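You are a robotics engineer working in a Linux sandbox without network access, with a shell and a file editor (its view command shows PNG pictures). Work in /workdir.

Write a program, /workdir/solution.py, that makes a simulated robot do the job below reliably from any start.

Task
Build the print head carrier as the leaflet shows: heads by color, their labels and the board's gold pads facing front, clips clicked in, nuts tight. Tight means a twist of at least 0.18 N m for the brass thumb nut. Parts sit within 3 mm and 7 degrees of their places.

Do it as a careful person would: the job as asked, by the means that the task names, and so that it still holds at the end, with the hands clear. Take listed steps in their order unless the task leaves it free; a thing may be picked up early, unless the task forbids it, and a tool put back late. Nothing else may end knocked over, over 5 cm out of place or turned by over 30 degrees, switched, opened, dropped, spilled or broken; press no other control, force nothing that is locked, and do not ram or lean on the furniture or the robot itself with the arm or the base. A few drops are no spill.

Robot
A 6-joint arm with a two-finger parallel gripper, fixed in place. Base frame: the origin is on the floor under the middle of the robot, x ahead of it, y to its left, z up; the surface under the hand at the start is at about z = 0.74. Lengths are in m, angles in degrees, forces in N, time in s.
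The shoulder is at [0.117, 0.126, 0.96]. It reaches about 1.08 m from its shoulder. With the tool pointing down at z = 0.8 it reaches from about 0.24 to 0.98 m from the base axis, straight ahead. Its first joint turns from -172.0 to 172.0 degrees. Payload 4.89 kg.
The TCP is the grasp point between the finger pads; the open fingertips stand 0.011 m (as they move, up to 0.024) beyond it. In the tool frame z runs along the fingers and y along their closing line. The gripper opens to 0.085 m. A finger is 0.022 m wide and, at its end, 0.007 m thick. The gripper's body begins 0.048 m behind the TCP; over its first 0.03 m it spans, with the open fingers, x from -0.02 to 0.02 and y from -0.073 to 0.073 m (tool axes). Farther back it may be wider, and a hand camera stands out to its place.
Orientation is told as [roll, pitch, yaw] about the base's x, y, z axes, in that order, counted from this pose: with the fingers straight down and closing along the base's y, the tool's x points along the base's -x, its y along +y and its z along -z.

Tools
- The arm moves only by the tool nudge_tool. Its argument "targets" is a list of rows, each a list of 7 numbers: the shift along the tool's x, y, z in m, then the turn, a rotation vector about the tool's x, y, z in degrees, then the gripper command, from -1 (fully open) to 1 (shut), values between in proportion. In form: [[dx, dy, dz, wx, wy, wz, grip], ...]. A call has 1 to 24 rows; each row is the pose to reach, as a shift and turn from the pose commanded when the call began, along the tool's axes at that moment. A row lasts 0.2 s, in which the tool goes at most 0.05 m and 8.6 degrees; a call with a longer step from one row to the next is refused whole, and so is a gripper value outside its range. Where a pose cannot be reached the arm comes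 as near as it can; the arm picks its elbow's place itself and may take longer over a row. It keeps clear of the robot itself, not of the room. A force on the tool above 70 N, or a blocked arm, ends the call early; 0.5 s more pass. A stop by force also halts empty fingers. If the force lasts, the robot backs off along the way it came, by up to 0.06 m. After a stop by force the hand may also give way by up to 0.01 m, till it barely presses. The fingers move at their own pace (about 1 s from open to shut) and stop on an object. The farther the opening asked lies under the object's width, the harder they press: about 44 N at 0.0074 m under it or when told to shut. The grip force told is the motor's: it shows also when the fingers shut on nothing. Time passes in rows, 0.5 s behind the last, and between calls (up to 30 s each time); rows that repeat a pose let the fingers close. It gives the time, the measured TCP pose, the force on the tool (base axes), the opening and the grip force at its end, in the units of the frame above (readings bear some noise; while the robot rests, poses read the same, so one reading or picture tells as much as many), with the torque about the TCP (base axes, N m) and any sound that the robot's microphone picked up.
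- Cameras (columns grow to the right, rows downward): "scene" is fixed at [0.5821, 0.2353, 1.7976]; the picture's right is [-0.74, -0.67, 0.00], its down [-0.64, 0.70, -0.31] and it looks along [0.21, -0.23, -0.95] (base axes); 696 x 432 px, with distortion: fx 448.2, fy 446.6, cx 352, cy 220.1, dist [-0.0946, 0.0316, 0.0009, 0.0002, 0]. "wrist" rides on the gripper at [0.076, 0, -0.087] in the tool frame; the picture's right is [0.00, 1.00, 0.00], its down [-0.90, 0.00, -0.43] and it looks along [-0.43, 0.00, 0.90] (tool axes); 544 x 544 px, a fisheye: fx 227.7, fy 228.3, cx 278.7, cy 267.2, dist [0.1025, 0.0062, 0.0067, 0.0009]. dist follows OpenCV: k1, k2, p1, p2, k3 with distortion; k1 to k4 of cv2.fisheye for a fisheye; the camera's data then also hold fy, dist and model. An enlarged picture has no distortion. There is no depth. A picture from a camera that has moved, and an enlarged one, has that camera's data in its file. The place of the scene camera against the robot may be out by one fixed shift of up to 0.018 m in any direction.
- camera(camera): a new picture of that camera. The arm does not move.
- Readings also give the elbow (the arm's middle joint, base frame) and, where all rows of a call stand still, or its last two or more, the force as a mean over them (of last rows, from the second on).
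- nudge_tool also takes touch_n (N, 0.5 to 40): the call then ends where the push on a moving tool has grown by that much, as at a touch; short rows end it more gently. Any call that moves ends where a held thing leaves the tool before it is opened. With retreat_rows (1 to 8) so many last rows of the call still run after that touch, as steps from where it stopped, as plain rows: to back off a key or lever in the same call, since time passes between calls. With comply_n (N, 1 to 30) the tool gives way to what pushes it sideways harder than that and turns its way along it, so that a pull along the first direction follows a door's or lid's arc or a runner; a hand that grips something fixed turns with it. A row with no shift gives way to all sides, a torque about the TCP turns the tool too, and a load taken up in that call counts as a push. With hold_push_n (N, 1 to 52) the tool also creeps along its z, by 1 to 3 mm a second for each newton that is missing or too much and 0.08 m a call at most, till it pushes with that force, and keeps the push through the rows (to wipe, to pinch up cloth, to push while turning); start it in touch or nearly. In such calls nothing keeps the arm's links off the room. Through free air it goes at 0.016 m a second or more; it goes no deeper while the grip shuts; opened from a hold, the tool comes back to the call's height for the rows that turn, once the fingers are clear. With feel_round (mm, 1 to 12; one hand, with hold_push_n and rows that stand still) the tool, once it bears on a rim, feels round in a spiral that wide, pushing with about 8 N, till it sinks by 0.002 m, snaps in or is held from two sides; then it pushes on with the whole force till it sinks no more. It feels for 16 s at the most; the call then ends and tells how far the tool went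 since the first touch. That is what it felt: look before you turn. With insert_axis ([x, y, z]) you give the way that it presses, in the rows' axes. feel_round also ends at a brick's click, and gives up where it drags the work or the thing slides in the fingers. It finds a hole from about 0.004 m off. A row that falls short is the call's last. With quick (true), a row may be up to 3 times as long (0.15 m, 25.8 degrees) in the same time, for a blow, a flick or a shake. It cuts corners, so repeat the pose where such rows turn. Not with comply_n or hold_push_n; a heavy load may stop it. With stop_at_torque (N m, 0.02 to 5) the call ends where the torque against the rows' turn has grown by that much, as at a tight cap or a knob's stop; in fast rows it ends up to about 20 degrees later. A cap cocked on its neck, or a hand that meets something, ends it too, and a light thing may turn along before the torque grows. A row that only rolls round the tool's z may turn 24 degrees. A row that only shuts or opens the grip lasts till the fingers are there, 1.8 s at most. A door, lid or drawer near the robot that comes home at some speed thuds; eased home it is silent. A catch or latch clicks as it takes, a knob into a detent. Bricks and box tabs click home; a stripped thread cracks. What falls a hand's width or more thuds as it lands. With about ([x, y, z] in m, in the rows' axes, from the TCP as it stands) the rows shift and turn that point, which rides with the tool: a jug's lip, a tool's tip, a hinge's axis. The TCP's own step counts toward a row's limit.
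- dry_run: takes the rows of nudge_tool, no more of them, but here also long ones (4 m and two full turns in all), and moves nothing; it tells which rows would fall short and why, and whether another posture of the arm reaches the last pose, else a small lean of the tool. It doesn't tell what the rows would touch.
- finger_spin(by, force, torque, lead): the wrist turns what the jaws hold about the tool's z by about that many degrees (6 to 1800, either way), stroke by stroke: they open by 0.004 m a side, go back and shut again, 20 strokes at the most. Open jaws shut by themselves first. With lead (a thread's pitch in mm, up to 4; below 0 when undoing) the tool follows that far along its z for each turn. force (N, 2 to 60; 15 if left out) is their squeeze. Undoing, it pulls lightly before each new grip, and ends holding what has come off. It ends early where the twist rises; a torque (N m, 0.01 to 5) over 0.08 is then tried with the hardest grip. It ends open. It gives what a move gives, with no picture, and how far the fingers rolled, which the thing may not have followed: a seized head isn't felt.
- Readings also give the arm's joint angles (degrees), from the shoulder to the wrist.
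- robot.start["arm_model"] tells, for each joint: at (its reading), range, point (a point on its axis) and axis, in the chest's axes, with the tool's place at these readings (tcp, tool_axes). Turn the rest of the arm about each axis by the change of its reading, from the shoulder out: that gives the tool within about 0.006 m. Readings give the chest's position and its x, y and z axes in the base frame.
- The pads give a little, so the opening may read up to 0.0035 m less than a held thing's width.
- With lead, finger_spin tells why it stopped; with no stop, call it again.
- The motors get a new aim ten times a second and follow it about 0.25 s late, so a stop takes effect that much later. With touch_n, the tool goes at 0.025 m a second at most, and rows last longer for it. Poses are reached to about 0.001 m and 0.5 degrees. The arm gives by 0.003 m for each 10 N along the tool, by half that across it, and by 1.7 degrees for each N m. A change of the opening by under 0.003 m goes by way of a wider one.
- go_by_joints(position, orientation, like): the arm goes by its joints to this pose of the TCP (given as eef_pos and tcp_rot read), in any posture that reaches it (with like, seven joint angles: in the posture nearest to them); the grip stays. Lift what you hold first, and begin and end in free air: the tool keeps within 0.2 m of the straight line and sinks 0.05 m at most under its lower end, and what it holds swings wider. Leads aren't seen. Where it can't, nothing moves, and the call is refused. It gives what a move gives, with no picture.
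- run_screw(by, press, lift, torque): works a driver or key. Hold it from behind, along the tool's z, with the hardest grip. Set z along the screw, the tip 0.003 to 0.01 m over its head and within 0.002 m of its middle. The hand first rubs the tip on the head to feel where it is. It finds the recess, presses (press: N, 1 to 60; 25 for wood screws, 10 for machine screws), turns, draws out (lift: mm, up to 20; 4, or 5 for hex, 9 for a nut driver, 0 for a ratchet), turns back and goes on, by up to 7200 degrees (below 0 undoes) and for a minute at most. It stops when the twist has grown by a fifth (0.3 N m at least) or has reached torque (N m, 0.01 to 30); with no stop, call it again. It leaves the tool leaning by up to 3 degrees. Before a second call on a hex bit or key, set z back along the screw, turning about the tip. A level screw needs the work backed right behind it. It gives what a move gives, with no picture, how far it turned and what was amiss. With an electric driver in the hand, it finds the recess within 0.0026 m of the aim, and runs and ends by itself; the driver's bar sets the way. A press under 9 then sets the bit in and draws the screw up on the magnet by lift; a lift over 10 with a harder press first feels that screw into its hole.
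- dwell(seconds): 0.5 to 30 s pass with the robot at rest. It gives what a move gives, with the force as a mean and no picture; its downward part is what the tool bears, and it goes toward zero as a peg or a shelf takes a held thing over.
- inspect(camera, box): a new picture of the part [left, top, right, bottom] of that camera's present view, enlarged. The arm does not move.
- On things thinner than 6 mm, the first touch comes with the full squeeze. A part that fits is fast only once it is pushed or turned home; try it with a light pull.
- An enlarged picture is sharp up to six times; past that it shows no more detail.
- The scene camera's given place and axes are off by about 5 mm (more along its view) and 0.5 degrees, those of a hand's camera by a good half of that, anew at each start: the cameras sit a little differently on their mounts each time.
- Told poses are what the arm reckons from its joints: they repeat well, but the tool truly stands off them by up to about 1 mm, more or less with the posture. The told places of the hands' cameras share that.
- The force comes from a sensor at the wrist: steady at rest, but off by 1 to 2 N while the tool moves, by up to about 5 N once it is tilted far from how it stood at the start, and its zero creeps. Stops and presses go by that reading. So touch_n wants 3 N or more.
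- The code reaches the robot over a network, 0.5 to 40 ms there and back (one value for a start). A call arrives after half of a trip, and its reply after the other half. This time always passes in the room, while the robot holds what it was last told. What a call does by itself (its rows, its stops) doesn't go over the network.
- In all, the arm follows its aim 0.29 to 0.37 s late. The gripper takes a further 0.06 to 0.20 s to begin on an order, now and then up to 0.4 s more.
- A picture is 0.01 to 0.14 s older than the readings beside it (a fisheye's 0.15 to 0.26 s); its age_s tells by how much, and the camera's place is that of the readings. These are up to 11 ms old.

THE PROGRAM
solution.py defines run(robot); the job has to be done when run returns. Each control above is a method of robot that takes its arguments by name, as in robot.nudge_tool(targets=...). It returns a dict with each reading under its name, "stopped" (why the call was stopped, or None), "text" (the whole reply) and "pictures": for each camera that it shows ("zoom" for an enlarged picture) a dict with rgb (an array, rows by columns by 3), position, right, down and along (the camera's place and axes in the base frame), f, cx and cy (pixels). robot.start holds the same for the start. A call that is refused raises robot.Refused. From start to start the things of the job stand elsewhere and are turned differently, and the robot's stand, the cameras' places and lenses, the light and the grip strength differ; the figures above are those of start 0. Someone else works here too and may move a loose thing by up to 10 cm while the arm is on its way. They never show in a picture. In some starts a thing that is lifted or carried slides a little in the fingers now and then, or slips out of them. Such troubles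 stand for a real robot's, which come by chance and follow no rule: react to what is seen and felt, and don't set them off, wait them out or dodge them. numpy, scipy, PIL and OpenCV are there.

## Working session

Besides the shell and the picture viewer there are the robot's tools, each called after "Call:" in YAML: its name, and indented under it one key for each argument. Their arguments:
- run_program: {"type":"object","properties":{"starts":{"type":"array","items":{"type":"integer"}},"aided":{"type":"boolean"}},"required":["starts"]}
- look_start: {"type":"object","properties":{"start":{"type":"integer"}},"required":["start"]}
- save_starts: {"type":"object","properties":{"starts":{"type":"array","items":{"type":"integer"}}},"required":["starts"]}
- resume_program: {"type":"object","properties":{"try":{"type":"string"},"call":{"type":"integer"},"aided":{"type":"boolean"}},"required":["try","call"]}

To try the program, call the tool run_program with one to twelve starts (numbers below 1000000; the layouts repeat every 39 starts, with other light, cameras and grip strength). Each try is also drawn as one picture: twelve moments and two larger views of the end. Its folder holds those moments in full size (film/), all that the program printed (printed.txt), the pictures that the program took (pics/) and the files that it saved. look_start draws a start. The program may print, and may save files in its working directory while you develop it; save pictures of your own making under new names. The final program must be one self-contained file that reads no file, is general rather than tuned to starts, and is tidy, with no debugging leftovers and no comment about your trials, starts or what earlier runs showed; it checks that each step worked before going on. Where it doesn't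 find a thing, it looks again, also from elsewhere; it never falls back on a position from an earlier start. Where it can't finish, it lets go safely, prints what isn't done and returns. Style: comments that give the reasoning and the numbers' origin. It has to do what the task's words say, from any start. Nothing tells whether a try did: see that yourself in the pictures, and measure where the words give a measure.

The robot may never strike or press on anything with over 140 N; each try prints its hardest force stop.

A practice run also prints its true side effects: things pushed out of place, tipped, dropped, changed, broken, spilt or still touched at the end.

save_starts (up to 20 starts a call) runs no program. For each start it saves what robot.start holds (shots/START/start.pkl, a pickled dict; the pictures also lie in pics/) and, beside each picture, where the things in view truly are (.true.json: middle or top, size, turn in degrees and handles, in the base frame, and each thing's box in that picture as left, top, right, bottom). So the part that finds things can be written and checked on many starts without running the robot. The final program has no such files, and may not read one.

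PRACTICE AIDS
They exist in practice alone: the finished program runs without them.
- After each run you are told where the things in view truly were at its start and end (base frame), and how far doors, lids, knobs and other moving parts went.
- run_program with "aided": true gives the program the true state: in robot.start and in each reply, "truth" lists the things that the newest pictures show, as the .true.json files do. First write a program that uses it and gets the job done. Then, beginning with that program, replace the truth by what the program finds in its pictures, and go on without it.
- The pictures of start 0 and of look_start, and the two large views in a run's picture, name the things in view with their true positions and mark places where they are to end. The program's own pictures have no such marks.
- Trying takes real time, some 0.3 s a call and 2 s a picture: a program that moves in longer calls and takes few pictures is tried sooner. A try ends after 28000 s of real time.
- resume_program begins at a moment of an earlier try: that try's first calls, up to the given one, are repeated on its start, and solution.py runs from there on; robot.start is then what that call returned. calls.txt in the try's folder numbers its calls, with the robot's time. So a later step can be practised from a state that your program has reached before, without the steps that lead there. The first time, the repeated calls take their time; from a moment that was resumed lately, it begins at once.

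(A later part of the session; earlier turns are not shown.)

View /workdir/dev/m.png

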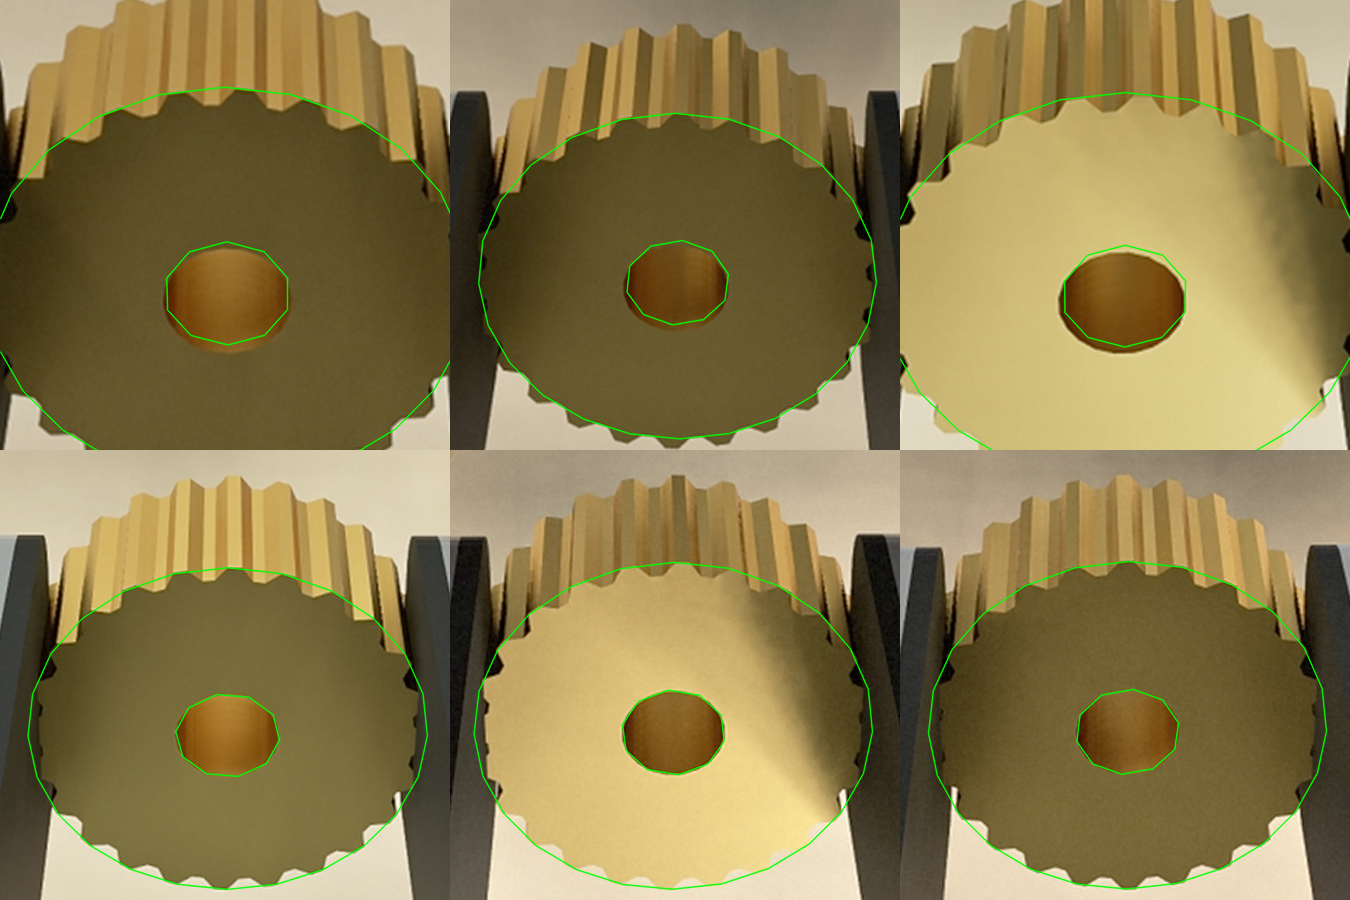

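```bash
cd /workdir && ls && wc -l src/* && cat dev/build.sh && cat src/10_geometry.py src/20_things.py
```

```text
__pycache__
dev
pics
runs
shots
solution.py
src
start0
  208 src/10_geometry.py
  188 src/20_things.py
  162 src/30_arm.py
  160 src/40_sight.py
   37 src/45_eye.py
  233 src/50_spot.py
  315 src/60_bench.py
  353 src/70_job.py
 1656 total
#!/bin/bash
# build.sh dev | final
cd /workdir
if [ "$1" = final ]; then cat src/*.py | grep -v '#DBG' > solution.py; else cat src/*.py dev/hooks.py $2 > solution.py; fi
python3 -m py_compile solution.py && wc -l solution.py
import itertools
from functools import cached_property

import cv2
import numpy as np
from scipy.ndimage import gaussian_filter1d
from scipy.spatial.transform import Rotation

# ---------------------------------------------------------------------------
# Geometry. Lengths are in mm, angles in degrees, poses are 4 x 4 matrices.
# ---------------------------------------------------------------------------

X, Y, Z = np.eye(3)
TABLE = 740.0  # height of the bench top, from the task


def pose(axes=np.eye(3), place=(0, 0, 0)):
    result = np.eye(4)
    result[:3, :3], result[:3, 3] = axes, place
    return result


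def shift(*place):
    return pose(place=np.ravel(place))


def turn(axis, angle):
    return pose(Rotation.from_rotvec(axis * float(angle), degrees=True).as_matrix())


def twist(six):
    """The pose given by a shift and a rotation vector."""
    return pose(Rotation.from_rotvec(six[3:], degrees=True).as_matrix(), six[:3])


def untwist(frame):
    return np.r_[frame[:3, 3], Rotation.from_matrix(frame[:3, :3]).as_rotvec(degrees=True)]


def inv(frame):
    return pose(frame[:3, :3].T, -frame[:3, :3].T @ frame[:3, 3])


def moved(frame, points):
    return np.asarray(points, float) @ frame[:3, :3].T + frame[:3, 3]


def norm(vector):
    return np.linalg.norm(vector, axis=-1)


def unit(vector):
    return vector / np.maximum(norm(vector), 1e-9)[..., None]


def apart(a, b):
    """Distance and angle between two poses."""
    six = untwist(inv(a) @ b)
    return norm(six[:3]), norm(six[3:])


def heading(frame):
    return np.degrees(np.arctan2(frame[1, 0], frame[0, 0]))


def on_table(x, y, yaw):
    return shift(x, y, TABLE) @ turn(Z, yaw)


def corners(box):
    """The corners of a box given as (x0, x1, y0, y1, z0, z1)."""
    return np.array(list(itertools.product(box[0:2], box[2:4], box[4:6])), float)


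class Solid:
    """A set of boxes in space, for tests of room and of sight."""

    def __init__(self, middle, axes, half):
        self.middle, self.axes, self.half = middle, axes, half

    @staticmethod
    def of(boxes, frame=np.eye(4)):
        boxes = np.array(boxes, float).reshape(-1, 3, 2)
        return Solid(moved(frame, boxes.mean(2)), np.tile(frame[:3, :3], (len(boxes), 1, 1)),
                     abs(boxes[:, :, 1] - boxes[:, :, 0]) / 2)

    @staticmethod
    def join(solids):
        solids = [Solid.of([])] + list(solids)
        return Solid(*(np.concatenate([getattr(s, key) for s in solids])
                       for key in ("middle", "axes", "half")))

    def gap(self, other, most=30.0):
        """Room between two solids by separating axes, up to `most`; below 0 they overlap."""
        offset = other.middle[None] - self.middle[:, None]
        i, j = np.nonzero(norm(offset) - norm(self.half)[:, None] - norm(other.half)[None] < most)
        if not len(i):
            return most
        a, b = self.axes[i].transpose(0, 2, 1), other.axes[j].transpose(0, 2, 1)
        ways = np.concatenate([a, b, np.cross(a[:, :, None], b[:, None]).reshape(-1, 9, 3)], 1)
        ways = unit(np.where(norm(ways)[..., None] > 1e-3, ways, a[:, :1]))
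        room = (abs(ways @ offset[i, j][..., None])
                - abs(ways @ self.axes[i]) @ self.half[i][..., None]
                - abs(ways @ other.axes[j]) @ other.half[j][..., None])
        return min(most, room.max(1).min())

    def beneath(self, points, radius):
        """Which points have a box within `radius` of the plumb line through them."""
        offset = (points[:, None] - self.middle) * [1, 1, 0]
        outside = abs(np.einsum("pbi,bij->pbj", offset, self.axes)) - self.half
        return norm(np.maximum(outside, 0)).min(1) < radius

    def lowest(self):
        return (self.middle[:, 2] - (abs(self.axes[:, 2]) * self.half).sum(1)).min()

    def hides(self, eye, points, margin=0.3):
        """Which points are hidden from the eye; the margin keeps a box off its own edges."""
        hidden = np.zeros(len(points), bool)
        for middle, axes, half in zip(self.middle, self.axes, self.half - margin):
            start = (points - middle) @ axes
            way = (eye - points) @ axes + 1e-9
            low, high = (-half - start) / way, (half - start) / way
            enter, leave = np.minimum(low, high).max(1), np.maximum(low, high).min(1)
            hidden |= (enter < leave) & (leave > 0) & (enter < 1)
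        return hidden


class Shape:
    """A rigid thing: boxes that take up room, and short pieces of edge that show in pictures."""

    def __init__(self, piece=4.0):
        self.piece, self.boxes, self.rows = piece, [], []

    @staticmethod
    def of(boxes):
        shape = Shape()
        shape.boxes = list(boxes)
        return shape.done()

    def line(self, a, b, face, other=None, radius=0.0):
        """An edge between two faces with these normals, or a marking on one face."""
        a, b = np.array(a, float), np.array(b, float)
        trim = min(radius + 0.7, norm(b - a) / 4) / norm(b - a)  # corners blur: leave them out
        cuts = np.linspace(trim, 1 - trim, 1 + max(1, round(norm(b - a) / self.piece)))
        for s, t in zip(cuts, cuts[1:]):
            self.rows.append(np.r_[a + s * (b - a), a + t * (b - a), face,
                                   face if other is None else other, radius])
        return self

    def ring(self, points, face):
        for a, b in zip(points, np.roll(points, -1, 0)):
            self.line(a, b, face)
        return self

    def circle(self, middle, axis, radius, rim=False):
        """A hole's mouth or, with `rim`, the end of a cylinder."""
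        across = np.roll(axis, 1)
        angles = np.linspace(0, 2 * np.pi, 25 if rim else 11)
        out = np.outer(np.cos(angles), across) + np.outer(np.sin(angles), np.cross(axis, across))
        ends = middle + out * radius / np.cos(angles[1] / 2) ** (2 / 3)  # chords straddle the arc
        for k in range(len(angles) - 1):
            side = unit(out[k] + out[k + 1]) if rim else axis
            self.rows.append(np.r_[ends[k], ends[k + 1], axis, side, 0])
        return self

    def block(self, *box):
        self.boxes.append(box)
        return self

    def box(self, *box, radius=0.6, foot=True):
        """A box with rounded edges; without `foot` its lower edges don't show."""
        limits = np.sort(np.reshape(box, (3, 2)), axis=1)
        for along, (s, t) in itertools.product(range(3), itertools.product((0, 1), repeat=2)):
            i, j = (along + 1) % 3, (along + 2) % 3
            ends = np.zeros((2, 3))
            ends[:, along], ends[:, i], ends[:, j] = limits[along], limits[i, s], limits[j, t]
            if foot or ends[:, 2].max() > limits[2, 0]:
                self.line(*ends, np.eye(3)[i] * (2 * s - 1), np.eye(3)[j] * (2 * t - 1), radius)
        return self.block(*limits.ravel())

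    def done(self):
        self.rows, self.solid = np.array(self.rows), Solid.of(self.boxes)
        self.points = np.concatenate([corners(box) for box in self.boxes])
        self.low, self.high = self.points.min(0), self.points.max(0)
        self.size, self.middle = self.high - self.low, (self.high + self.low) / 2
        return self

    def at(self, frame):
        return Solid.of(self.boxes, frame)

    def seen_from(self, eye):
        """The ends of the edge pieces that face the eye, and which of them are outline.

        A rounded edge shows as outline where the line of sight grazes it, else at its middle.
        """
        ends, first, second, radius = np.split(self.rows, [6, 9, 12], axis=1)
        ends = ends.reshape(-1, 2, 3)
        sight = unit(eye - ends.mean(1))
        facing = np.c_[(sight * first).sum(1), (sight * second).sum(1)]
        outline = (facing.max(1) > 0) & (facing.min(1) <= 0)
        graze = unit(np.cross(ends[:, 1] - ends[:, 0], sight))
        graze *= np.sign((graze * (first + second)).sum(1))[:, None]
        out = np.where(outline[:, None], graze, unit(first + second))
        shown = (facing.max(1) > 0.05) & ~self.solid.hides(eye, ends.mean(1))
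        ends = ends + (radius * (out - first - second))[:, None]
        return ends[shown], outline[shown]


# ---------------------------------------------------------------------------
# The carrier and its parts, as measured in close-up pictures.
# Carrier frame: x to the right seen from the front, y to the back, z up from the bench.
# Part frame: the origin is the middle of the underside; the axes are the carrier's once fitted.
# ---------------------------------------------------------------------------

DECK, RIM, BAY_RIM, BLOCK_TOP, STUD_TIP, POST_TOP, PIN_TIP = 24, 32.6, 57.8, 44, 57, 88, 97
PLAY = 0.35  # between a part and each wall of its pocket
PATCHES = {"black": -36, "cyan": -12, "magenta": 12, "yellow": 36}  # x of each head's bay
PATCH_Y, PATCH_Z = -59.6, 44.1  # the colour patches on the bays' front wall


def centred(x, y, low, high, at=(0, 0)):
    return at[0] - x / 2, at[0] + x / 2, at[1] - y / 2, at[1] + y / 2, low, high


def rectangle(box):
    """The corners, in turn, of a box that is flat along one axis."""
    points = np.unique(corners(box), axis=0)
    return points[[0, 1, 3, 2]]


class Rest:
    """A way for a part to rest: its pose on the bench at yaw 0, and how it then looks."""

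    def __init__(self, frame, shape, colours):
        self.frame, self.shape, self.colours = frame, shape, colours
        self.tipped = round(1 - frame[2, 2])  # 0 upright, 1 lying, 2 upside down


class Kind:
    """What is known about one kind of part.

    hold: the box that the pads squeeze.
    tips: how high the fingertips stay over its underside when it is fitted, and on the bench.
    turns: the turns about z after which it looks and fits the same.
    marks: the edges of what tells its sides apart.
    """

    def __init__(self, name, colour, shape, hold, tips, turns=(0, 180), marks=None):
        self.name, self.colour, self.shape, self.hold = name, colour, shape.done(), hold
        self.tips, self.turns, self.marks = tips, turns, marks and marks.block(*hold).done()
        self.rests = [Rest(np.eye(4), shape, (colour,))]  # upright first, then as it may land
        for tip in (turn(X, 90), turn(X, -90), turn(Y, 90), turn(Y, -90), turn(X, 180)):
            *base, height = abs(moved(tip, shape.size))
            known = any(moved(rest.frame @ turn(Z, yaw), tip[2, :3])[2] - rest.frame[2, 3] > 0.99
                        for rest in self.rests for yaw in turns)
            if height < 3.5 * min(base) and not known:
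                self.rests.append(Rest(shift(0, 0, height / 2) @ tip @ shift(-shape.middle), shape, (colour,)))

    def alike(self, a, b):
        """Whether two poses face the same way, as far as this kind's symmetry goes."""
        return any(apart(a @ turn(Z, yaw), b)[1] < 20 for yaw in self.turns)


def bored_block(name, colour, length, radius):
    """A bearing or the felt: 20 by 20, with the rod's bore above its middle."""
    body = centred(length, 20, 0, 20)
    shape, marks = Shape(3).box(*body, radius=radius), Shape()
    for edges, s in itertools.product((shape, marks), (1, -1)):
        edges.circle(np.array([s * length / 2, 0, 13.5]), s * X, 4.35)
    return Kind(name, colour, shape, body, (10.5, 3), marks=marks)


def pronged_clip(name, colour, x, y, shoulder, top, prong):
    shape = Shape(3).box(*centred(x, y, 0, shoulder), radius=0.8)
    for s in (1, -1):
        shape.box(*centred(x, prong, shoulder, top, (0, s * (y - prong) / 2)), radius=0.8, foot=False)
    return Kind(name, colour, shape, centred(x, y, 0, top), (10.5, 3))


def holed(shape, pitch, radius, top):
    for x in {pitch / 2, -pitch / 2}:
        shape.circle(np.array([x, 0, top]), Z, radius).circle(x * X, -Z, radius)
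    return shape


def patches(*boxes):
    """The borders of flat patches, each on the side of a part that it faces."""
    shape = Shape()
    for box in boxes:
        points = rectangle(box)
        shape.ring(points, (np.ptp(points, axis=0) == 0) * np.sign(points[0]))
    return shape


def print_head(colour):
    body = centred(20, 44, 0, 64)
    label, contacts = centred(16, 0, 34, 61, (0, -22.2)), centred(14, 0, 12, 38, (0, 22.1))
    # Its fingertips stay above the board, which stands right behind the heads.
    return Kind(colour + " print head", colour, Shape(5).box(*body, radius=0.8), body, (48, 30), (0,),
                patches(label, contacts))


BEARING = bored_block("rod bearing", "bronze", 18, 0.9)
FELT = bored_block("oil felt", "felt", 14, 1.2)
COVER = Kind("bearing cover", "white",
             holed(Shape(6).box(*centred(132, 28, 0, 6), radius=0.5)
                   .box(*centred(56, 16, 6, 18), radius=1, foot=False), 108, 3.5, 6),
             centred(56, 16, 6, 18), (7.5, 7.5))
# The knurled body stands 3 mm clear of the bench; three turned boxes stand in for its roundness.
NUT = Kind("brass thumb nut", "brass",
           holed(Shape(3).block(*centred(24, 9, 3, 16)).block(*centred(9, 24, 3, 16))
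                 .block(*centred(18, 18, 3, 16)).block(*centred(10, 10, 0, 3))
                 .circle(16 * Z, Z, 12.8, rim=True), 0, 3.25, 16),
           centred(25.6, 25.6, 3, 16), (7, 3), tuple(range(0, 360, 30)), Shape().circle(0 * Z, -Z, 5))
ANCHOR = Kind("belt anchor", "orange", Shape(3).box(*centred(32, 12, 0, 21)), centred(32, 12, 0, 21), (10.5, 3),
              marks=patches(*(centred(1.6, 8, 21.8, 21.8, (3.2 * k, 0)) for k in range(-3, 4))))  # ribs
CLAMP = pronged_clip("cable clamp", "teal", 14, 30, 18, 24, 4)
FORK = pronged_clip("encoder fork", "purple", 16, 22, 17, 27, 8)
SENSOR = Kind("line sensor", "red",
              Shape(3).box(*centred(14, 14, 0, 24), radius=0.8).block(*centred(6, 6, 24, 27.5)),
              centred(14, 14, 0, 24), (10.5, 3), (0, 90, 180, 270), Shape().circle(24 * Z, Z, 5))  # its lens
BOARD = Kind("contact board", "green", Shape(5).box(*centred(96, 2, 0, 46), radius=0.3),
             centred(96, 2, 0, 46), (33, 30), (0,),
             patches(*(centred(4, 0, z - 2.5, z + 2.5, (x + dx, -1.2))  # pads in front, chips behind
                       for x in PATCHES.values() for dx in (-3.5, 3.5) for z in (25, 33)),
                     *(centred(14, 0, 31, 41, (x, 2.5)) for x in (-22, 22))))
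HEADS = [print_head(colour) for colour in PATCHES]
LATCH = Kind("latch bar", "black", holed(Shape(6).box(*centred(132, 18, 0, 15), radius=0.6), 116, 3.6, 15),
             centred(132, 18, 0, 15), (3, 3))
del LATCH.rests[-1]  # it is the same either way up
# The board's wooden stand, in the frame of the board that stands in it.
STAND = Shape().box(*centred(70, 44, -6, 0)).box(*centred(70, 27, 0, 12)).done()
BOARD.rests[0] = Rest(shift(0, 0, 6), Shape(5).box(*BOARD.hold, radius=0.3).box(*STAND.boxes[0], radius=1)
                      .box(*STAND.boxes[1], radius=1, foot=False).done(), ("green", "wood"))


class Seat:
    """Where a part belongs, how far over that it first meets its guide, and whether it clicks."""

    def __init__(self, kind, x, y, z=DECK, mouth=RIM, clicks=False, bias=0.0):
        self.kind, self.frame, self.entry, self.clicks = kind, shift(x, y, z), mouth - z, clicks
        self.bias = bias


# In the leaflet's order.
SEATS = ([Seat(BEARING, -28, 24), Seat(FELT, 0, 24), Seat(BEARING, 28, 24),
          Seat(COVER, 0, 24, BLOCK_TOP, STUD_TIP)]
         + [Seat(NUT, x, 24, BLOCK_TOP + 6, STUD_TIP) for x in (-54, 54)]
         + [Seat(ANCHOR, 0, 64, clicks=True), Seat(CLAMP, 86, -14, clicks=True),
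            Seat(SENSOR, -86, -52, clicks=True), Seat(FORK, -86, -8, clicks=True),
            Seat(BOARD, 0, -7, mouth=56)]
         + [Seat(kind, PATCHES[kind.colour], -34, mouth=BAY_RIM, clicks=True, bias=-0.7) for kind in HEADS]
         + [Seat(LATCH, 0, -34, POST_TOP, PIN_TIP, clicks=True)])


def carrier_shape(fine):
    """The carrier. Its rims have edges only 1.5 mm apart, so a first, rough fit leaves them out."""
    shape = Shape(7).box(*centred(229.4, 167.4, 0, 6), radius=1)
    for box in ((-100, 100, -64, 6), (-66, 66, 6, 42), (-22, 22, 42, 76)):
        shape.ring(rectangle((*box, DECK, DECK)), Z).block(*box, DECK - 4, DECK)
    shape.ring(rectangle((-40, 40, -81, -69, 6, 6)), Z)  # the label
    for x in PATCHES.values():
        shape.ring(rectangle(centred(18, 0, PATCH_Z - 8.2, PATCH_Z + 8.2, (x, PATCH_Y))), -Y)
    for s in (1, -1):
        shape.box(*centred(10, 14, DECK, POST_TOP, (58 * s, -34)), radius=0.8, foot=False)
        shape.box(*centred(14, 20, DECK, BLOCK_TOP, (54 * s, 24)), radius=0.8, foot=False)
        shape.block(*centred(6, 6, POST_TOP, PIN_TIP, (58 * s, -34)))
        shape.block(*centred(6, 6, BLOCK_TOP, STUD_TIP, (54 * s, 24)))
        shape.block(*centred(10, 3, DECK, 44, (68 * s, -34)))  # the post's rib
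        shape.block(*centred(9, 10.2, DECK, 56, (47 * s, -7)))  # the board's guide
    shape.block(-51, 51, -59.3, -56.4, DECK, BAY_RIM).block(-49, 49, -11.6, -9, DECK, RIM - 1)
    for x in range(-48, 49, 24):
        shape.block(*centred(3.3, 44.7, DECK, BAY_RIM - 1, (x, -34)))
    for seat in SEATS:
        if seat.entry == RIM - DECK:
            (x, y), at = seat.kind.shape.size[:2] + 2 * PLAY, seat.frame[:2, 3]
            for s in (1, -1):  # walls 3 mm thick, chamfered by 1.4 mm inside
                shape.block(*centred(3, y + 6, DECK, RIM - 0.5, at + [s * (x + 3) / 2, 0]))
                shape.block(*centred(x + 6, 3, DECK, RIM - 0.5, at + [0, s * (y + 3) / 2]))
            for grown, z in ((6, RIM), (2.8, RIM), (0, RIM - 1.4)) if fine else ():
                shape.ring(rectangle(centred(x + grown, y + grown, z, z, at)), Z)
    return shape.done()


ROUGH_CARRIER, CARRIER = carrier_shape(False), carrier_shape(True)


# The leaflet leans back by 35 degrees or more; it is given 30, and 15 mm to spare at each side.
LEAFLET_WIDTH = 432
LEAFLET = Shape().block(-231, 231, -3, 30, -10, 310).block(-231, 231, 20, 140, 0, 100).done()
LEAFLET_LEAN = turn(X, -30)
# The carrier is screwed to the middle of the bench, which has a wall along its right edge.
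BENCH = (-610, 610, -400, 420)
WALL = (BENCH[1] - 10, 900, -900, 900, -100, 1200)
```

```bash
cd /workdir && cat src/70_job.py
```

```text
# ---------------------------------------------------------------------------
# The job
# ---------------------------------------------------------------------------

THREAD = 5.9  # how far over the cover a nut sits when it is set on its stud; the pitch is 1 mm
SEARCH = [(0, 0), (0, -1.3), (0, 1.3), (1.5, 0), (-1.5, 0), (1.5, -1.5), (-1.5, 1.5), (1.5, 1.5), (-1.5, -1.5),
          (0, -2.8), (0, 2.8), (3, 0), (-3, 0)]


class Setback(Exception):
    """A step didn't work, but it can be tried anew."""


class Impasse(Exception):
    """There is no way to go on."""


class Job:
    def __init__(self, robot):
        self.robot, self.hand = robot, Hand(robot)
        self.arm, self.eye = self.hand.arm, Eye(self.hand)
        self.bench = self.plan = self.load = None

    # ----- Moving

    def travel(self, goal, grip=None):
        """Goes to the goal at 0.2 m/s, or at half of that with a part in the fingers."""
        stations = self.plan.route(self.hand.aim, goal, max(grip or 0, self.hand.opening), self.load)
        arrived = self.hand.go(*stations, step=21 if self.load else 42, grip=grip)
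        dbg("travel stopped", self.hand.reply["stopped"], self.hand.measured[:3, 3]) if not arrived else 0  #DBG
        self.check_hold()
        if not arrived:
            self.rise()
            raise Setback("the arm was stopped on its way")

    def feel_to(self, *stations, step=5.0, force=6.0):
        """Goes slowly through the stations; tells whether it got there without a touch."""
        arrived = self.hand.go(*stations, step=step, touch_n=force)
        self.check_hold()
        return arrived

    def rise(self, straight=16.0):
        """Goes straight up by so much, then on to the height for travel."""
        low, high = self.plan.way_up(self.hand.aim, self.load.hanging if self.load else 30, straight)
        for station, step in ((low, 8), (high, 21 if self.load else 42)):
            self.hand.go(station, step=step)
            self.check_hold()

    # ----- Looking

    def find_carrier(self):
        """Looks for the carrier from above the bench, then measures it from all round."""
        for x, y in ((660, 90), (560, 90), (740, 90), (660, 250), (660, -70)):
            self.hand.go(tool_pose((x, y, TABLE + 310), 0, 14))
            carrier = spot_carrier(self.eye.wide())
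            if carrier is None:
                continue
            views = []
            # Far-apart places pin down the carrier's yaw, far-apart yaws the camera's mount.
            for yaw, x, y in ((0, -70, -30), (-75, -50, 20), (-150, -50, -20), (0, 70, -30),
                              (75, 50, 20), (150, 50, -20)):
                tool = tool_pose(moved(carrier, [x, y, 150]), heading(carrier) + 90 + yaw)
                if self.arm.spare(tool) > 5 and self.hand.go(tool):
                    views.append(self.eye.at(moved(carrier, corners((-100, 100, -75, 75, 7, DECK))), 0))
                    keep("cal", views[-1])  #DBG
            carrier, error, support = calibrate(views, carrier)
            if support > 0.6 and len(views) > 3:
                self.eye.error, self.bench = error, Bench(carrier)
                self.plan = Planner(self.arm, self.bench)
                dbg("carrier", carrier[:2, 3], heading(carrier))  #DBG
                return
        raise Impasse("the carrier wasn't found")

    def survey(self, offset=0):
        """Overlapping wide views of the whole bench, from high enough to clear the leaflet."""
        views = []
        for y, lean, xs in ((-170, 0, (380, 130, -130, -380)), (20, 10, (-400, -200, 0, 200, 380))):
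            for x in xs:
                place = moved(self.bench.carrier, [min(x + offset, 380), y - abs(offset), 310])
                tool = tool_pose(place, np.degrees(np.arctan2(place[1], place[0])) / 2, lean)
                self.travel(self.plan.within_reach(tool), FULL_OPENING)
                views.append(self.eye.wide())
                keep("survey", views[-1])  #DBG
        if len(self.bench.fixtures) == 1:
            leaflet = spot_leaflet(views, self.bench.carrier)
            if leaflet is not None:
                self.bench.fixtures.append((LEAFLET, leaflet @ LEAFLET_LEAN))
        self.bench.update(views)
        dbg("survey missing", [k.name for k in self.bench.missing()])  #DBG

    def examine(self, kind, near=None):
        """A part of this kind, seen close up just now, with its sides told apart."""
        offsets, tried, last, trust = [0, 60, -60], [], None, 0.0
        for attempt in range(12):
            known = [part for part in self.bench.parts if part.kind is kind]
            if not known:
                if not offsets:
                    break
                self.survey(offsets.pop(0))
                self.bench.upset |= kind in self.bench.missing()
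                continue
            part = min(known, key=lambda p: norm(p.middle - self.arm.base) - 1000 * p.merit
                       if near is None else norm(p.middle - near))
            tried.append(self.plan.look_pose(part, self.hand.aim, tried))
            self.travel(tried[-1], FULL_OPENING)
            view = self.eye.at(part.middle + corners(centred(110, 110, -10, 10)), 0)
            keep("look " + kind.name, view)  #DBG
            seen = [p for p in self.bench.update([view]) if p.kind is kind and p.merit > 0.65 - 0.05 * attempt]
            dbg("examine", kind.name, [(p.merit, p.rest.tipped, against_truth(self, p)) for p in seen])  #DBG
            if not seen:  # it may have been moved, or have fallen a little way off
                self.bench.update([self.eye.at(part.middle + corners(centred(240, 240, 0, 0)), 0)])
                if part in self.bench.parts and (attempt % 2 or part.merit < 0.45):
                    self.bench.parts.remove(part)
                continue
            sighting = min(seen, key=lambda p: norm(p.middle - part.middle))
            part, lead = sighting.oriented(view, self.bench.rests(kind))
            self.bench.parts[self.bench.parts.index(sighting)] = part
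            # A narrow lead wants a second look from elsewhere; looks that agree add up.
            trust = lead + (trust if last and kind.alike(last.frame, part.frame) else -trust)
            if trust > 0.33 - 0.03 * attempt:
                return part
            last = part
        raise Impasse(f"the {kind.name} wasn't found")

    def look_in_hand(self, standing):
        view = self.eye.at(moved(self.hand.aim, self.load.points), 22)
        keep("A" if standing else "B", view, held=self.load.held, mount=self.eye.mount, kind=self.load.kind.name)  #DBG
        held, support = spot_held(view, self.eye.mount, self.load, standing)
        if support > 0.55:
            self.load.held = held

    def sight_seat(self, goal):
        """The goal as the camera sees it from here, so that the arm's own error drops out."""
        view = self.eye.at(moved(goal, self.load.shape.points), 35)
        keep("seat", view, held=self.load.held, goal=goal, mount=self.eye.mount, carrier=self.bench.carrier, n=len(self.bench.fitted), kind=self.load.kind.name)  #DBG
        world = inv(view.camera)
        around = Solid.join([view.hand, self.load.shape.at(inv(self.eye.mount) @ self.load.held)] + [
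            seat.kind.shape.at(world @ self.bench.carrier @ seat.frame) for seat in self.bench.fitted])
        offset, support = fit(CARRIER, [view], lambda v, _: world @ shift(v) @ self.bench.carrier,
                              [0.4, 0.4, 0.3], [1, 0.7, 0.5], [around], 1)
        dbg("seat", offset, support, "told-aim", untwist(inv(self.hand.aim) @ view.told @ inv(MOUNT)))  #DBG
        return shift(offset) @ goal

    # ----- Handling

    def check_hold(self):
        """Raises a setback if the fingers have lost their part, and notes where to look for it."""
        load = self.load
        if not load:
            return
        if "left the tool" in (self.hand.reply["stopped"] or ""):
            self.hand.rows([self.hand.aim] * 3)  # time for empty fingers to shut
        if self.hand.opening < max(1.0, load.width - 4):
            dbg("LOST", load.kind.name, self.hand.measured[:3, 3], self.hand.heard)  #DBG
            frame = self.hand.measured @ load.held @ inv(load.rest.frame)
            self.bench.parts.append(Part(load.kind, load.rest, on_table(*frame[:2, 3], heading(frame)), 0.1))
            self.load, self.bench.upset = None, True
            self.rise()
            raise Setback(f"the {load.kind.name} slipped out of the fingers")

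    def pick(self, part, grasp, opening):
        tool, name = part.frame @ grasp.taking, part.kind.name
        load = Load(part.kind, part.rest, inv(grasp.holding), grasp.width)
        low, high = self.plan.way_up(tool, load.hanging)
        self.travel(high, opening)
        if not self.feel_to(low, tool):
            dbg("touch on way to grasp", self.hand.reply["stopped"], self.hand.measured[:3, 3] - tool[:3, 3])  #DBG
            self.hand.go(high)
            raise Setback(f"something was in the way of the {name}")
        self.hand.set_grip(0)
        dbg("gripped", grasp.width, self.hand.opening, self.hand.reply["grasp_force"], untwist(inv(tool) @ self.hand.measured))  #DBG
        if not max(0.5, grasp.width - 3.5) < self.hand.opening < grasp.width + 1.8:
            self.hand.set_grip(opening)
            self.rise()
            raise Setback(f"the fingers missed the {name}")
        self.bench.parts.remove(part)
        if part.rest is BOARD.rests[0]:
            self.bench.fixtures.append((STAND, part.frame))
        # The pads centre the part; along them it stays where it stood.
        load.held[[0, 2], 3] += (inv(self.hand.measured) @ tool)[[0, 2], 3]
        self.load = load
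        self.look_in_hand(standing=True)
        self.rise()

    def let_go(self, spare, straight=16.0):
        self.hand.set_grip(self.load.width + spare)
        self.load = None
        self.rise(straight)

    def set_down(self, frame, rest):
        load = self.load
        tool = frame @ inv(load.held)
        low, high = self.plan.way_up(tool, load.hanging)
        self.travel(high)
        if self.feel_to(low, shift(0, 0, 4) @ tool):
            self.feel_to(shift(0, 0, -3) @ tool, step=1.0, force=4)
        dbg("set down", untwist(inv(tool) @ self.hand.measured), self.hand.force, self.hand.reply["stopped"])  #DBG
        self.let_go(10)
        self.bench.parts.append(Part(load.kind, rest, frame @ inv(rest.frame)))

    def put_aside(self):
        """Sets down what is still in the fingers, at a free spot."""
        load, obstacles = self.load, self.bench.obstacles()
        rest = load.rest
        if rest is BOARD.rests[0]:  # without its stand it will fall flat
            rest, self.bench.upset = Rest(np.eye(4), BOARD.shape, rest.colours), True
        spots = self.plan.free_spots(load.shape, self.hand.aim[:3, 3], obstacles)
        frame = self.plan.place_for(rest, inv(load.held), load.width, spots, obstacles)
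        if frame is None:
            raise Impasse(f"there is no room to set the {load.kind.name} down")
        self.set_down(frame, rest)

    def take(self, seat):
        """Gets a part for this seat into the fingers; gives the pose that it has to go to."""
        for _ in range(6):
            part = self.examine(seat.kind)
            direct = self.plan.direct(part, seat)
            if direct:
                grasp, opening, goal = direct
                dbg("direct", grasp.cost, opening)  #DBG
                self.pick(part, grasp, opening)
                return goal
            move = self.plan.restage(part)
            if not move:
                neighbour = self.plan.blocker(part, seat)
                dbg("blocker", neighbour and neighbour.kind.name)  #DBG
                part = neighbour and self.examine(neighbour.kind, neighbour.middle)
                move = part and self.plan.restage(part)
            if not move:
                break
            grasp, opening, frame, rest = move
            dbg("restage", grasp.cost, opening, frame[:2, 3], part.rest.tipped, rest.tipped)  #DBG
            self.pick(part, grasp, opening)
            self.set_down(frame, rest)
        raise Setback(f"no way was found to take the {seat.kind.name}")

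    # ----- Fitting

    def height_over(self, goal):
        return (self.hand.measured @ self.load.held)[2, 3] - goal[2, 3]

    def state(self, tag, goal):  #DBG
        dbg(tag, "off", moved(inv(self.bench.carrier), (self.hand.measured @ self.load.held)[:3, 3]) - moved(inv(self.bench.carrier), goal[:3, 3]), "F", self.hand.force, self.hand.reply["torque"], self.hand.opening, self.hand.reply["stopped"], self.hand.heard)  #DBG

    def find_way_in(self, seat, goal, offsets):
        """Lowers the part at each offset in turn; gives the tool's pose at the seat once it goes in."""
        height = seat.entry + 1.5
        for x, y in offsets:
            tool = shift(self.bench.carrier[:3, :2] @ [x, y + seat.bias]) @ goal @ inv(self.load.held)
            self.hand.go(shift(0, 0, max(0, height + 2.5 - self.height_over(goal))) @ self.hand.aim,
                         shift(0, 0, height + 2.5) @ tool)
            self.feel_to(*(shift(0, 0, z) @ tool for z in (max(height - 7, 3), 3, -4)), step=1.3, force=8)
            height = self.height_over(goal)
            self.state(f"down {x} {y}", goal)  #DBG
            if abs(height - THREAD) < 0.9 if seat.kind is NUT else height < 3.5 or "snap" in self.hand.heard:
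                return tool
        return None

    def click_in(self, tool):
        """Pushes till the catch clicks; one that was silent has to bear a light pull."""
        for depth, force in ((6, 16), (11, 28)):
            self.feel_to(shift(0, 0, -depth) @ tool, step=1.3, force=force)
            self.state("pushed", tool @ self.load.held)  #DBG
            if "snap" in self.hand.heard:
                return True
        self.hand.go(tool, step=2)
        resting = self.hand.force[2]
        self.hand.go(shift(0, 0, 3) @ tool, step=1)
        self.state("pulled", tool @ self.load.held)  #DBG
        if self.hand.force[2] > min(resting, 0) - 4:
            return False
        self.feel_to(shift(0, 0, -4) @ tool, step=1.3, force=16)
        return True

    def tighten(self, tool):
        """Spins the nut down its stud till the twist is well over the 0.18 N m asked for."""
        turned = 0.0
        for _ in range(8):
            reply = self.hand.note(self.robot.finger_spin(by=1800, lead=1.0, torque=0.3))
            self.hand.grip, turned = self.hand.opening, turned + reply["fingers rolled"]
            self.state(f"spun {turned}", tool @ self.load.held)  #DBG
            if "rose to the torque" in (reply["stopped"] or ""):
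                return turned > 0.75 * 360 * THREAD  # a twist that rises sooner means a jam
            # The hand strays as it spins: back over the stud, as deep as the nut has got.
            self.hand.go(pose(self.hand.aim[:3, :3], tool[:3, 3] + Z * max(2.0, THREAD - turned / 360)))
        return False

    def insert(self, seat, goal, offsets):
        """Brings the held part home and lets go of it; tells whether it went in."""
        load = self.load

        def approach():
            return self.plan.way_up(goal @ inv(load.held), load.hanging, seat.entry + 4)

        self.travel(self.plan.backdrop(approach()[1], load))
        self.look_in_hand(standing=False)
        low, high = approach()
        self.travel(high)
        self.feel_to(low)
        self.hand.heard = ""
        tool = self.find_way_in(seat, self.sight_seat(goal), offsets)
        if tool is None:
            self.rise(seat.entry)
            return False
        if seat.clicks and not self.click_in(tool):
            self.rise(seat.entry + 4)
            raise Setback(f"the {load.kind.name} didn't click in")
        tight = seat.kind is not NUT or self.tighten(tool)
        self.let_go(12 if seat.kind is NUT else 6)
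        if not tight:
            raise Impasse("the nut didn't tighten")
        self.bench.fitted.append(seat)
        keep("done", self.eye.at(moved(goal, load.shape.points), 25), goal=goal, n=len(self.bench.fitted), carrier=self.bench.carrier, kind=load.kind.name)  #DBG
        return True

    def fit(self, seat):
        for _ in range(8):
            try:
                if self.load:
                    self.put_aside()
                goal = self.take(seat)
                # A part that doesn't go in may have slid in the fingers: measure it once more.
                if self.insert(seat, goal, SEARCH[:5]) or self.insert(seat, goal, SEARCH):
                    return
                raise Setback(f"the {seat.kind.name} didn't go in")
            except Setback as setback:
                print(f"Trying again: {setback}.")
                dbg("SETBACK", setback)  #DBG
        raise Impasse(f"the {seat.kind.name} couldn't be fitted")

    def withdraw(self):
        """Leaves the hand empty and clear of the work."""
        if self.load:
            self.put_aside()
        self.travel(tool_pose(moved(self.bench.carrier, [0, -220, 280]), 0), FULL_OPENING)


def run(robot):
    job, done = Job(robot), 0
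    try:
        job.find_carrier()
        job.survey()
        for seat in SEATS:
            dbg("=====", seat.kind.name, job.hand.reply["t"])  #DBG
            job.fit(seat)
            done += 1
    except (Setback, Impasse, robot.Refused) as trouble:
        print(f"Stopped: {trouble}. Not done: {', '.join(seat.kind.name for seat in SEATS[done:])}.")
    try:
        if job.bench:
            job.withdraw()
    except (Setback, Impasse, robot.Refused) as trouble:
        print(f"The hand couldn't withdraw: {trouble}.")
```

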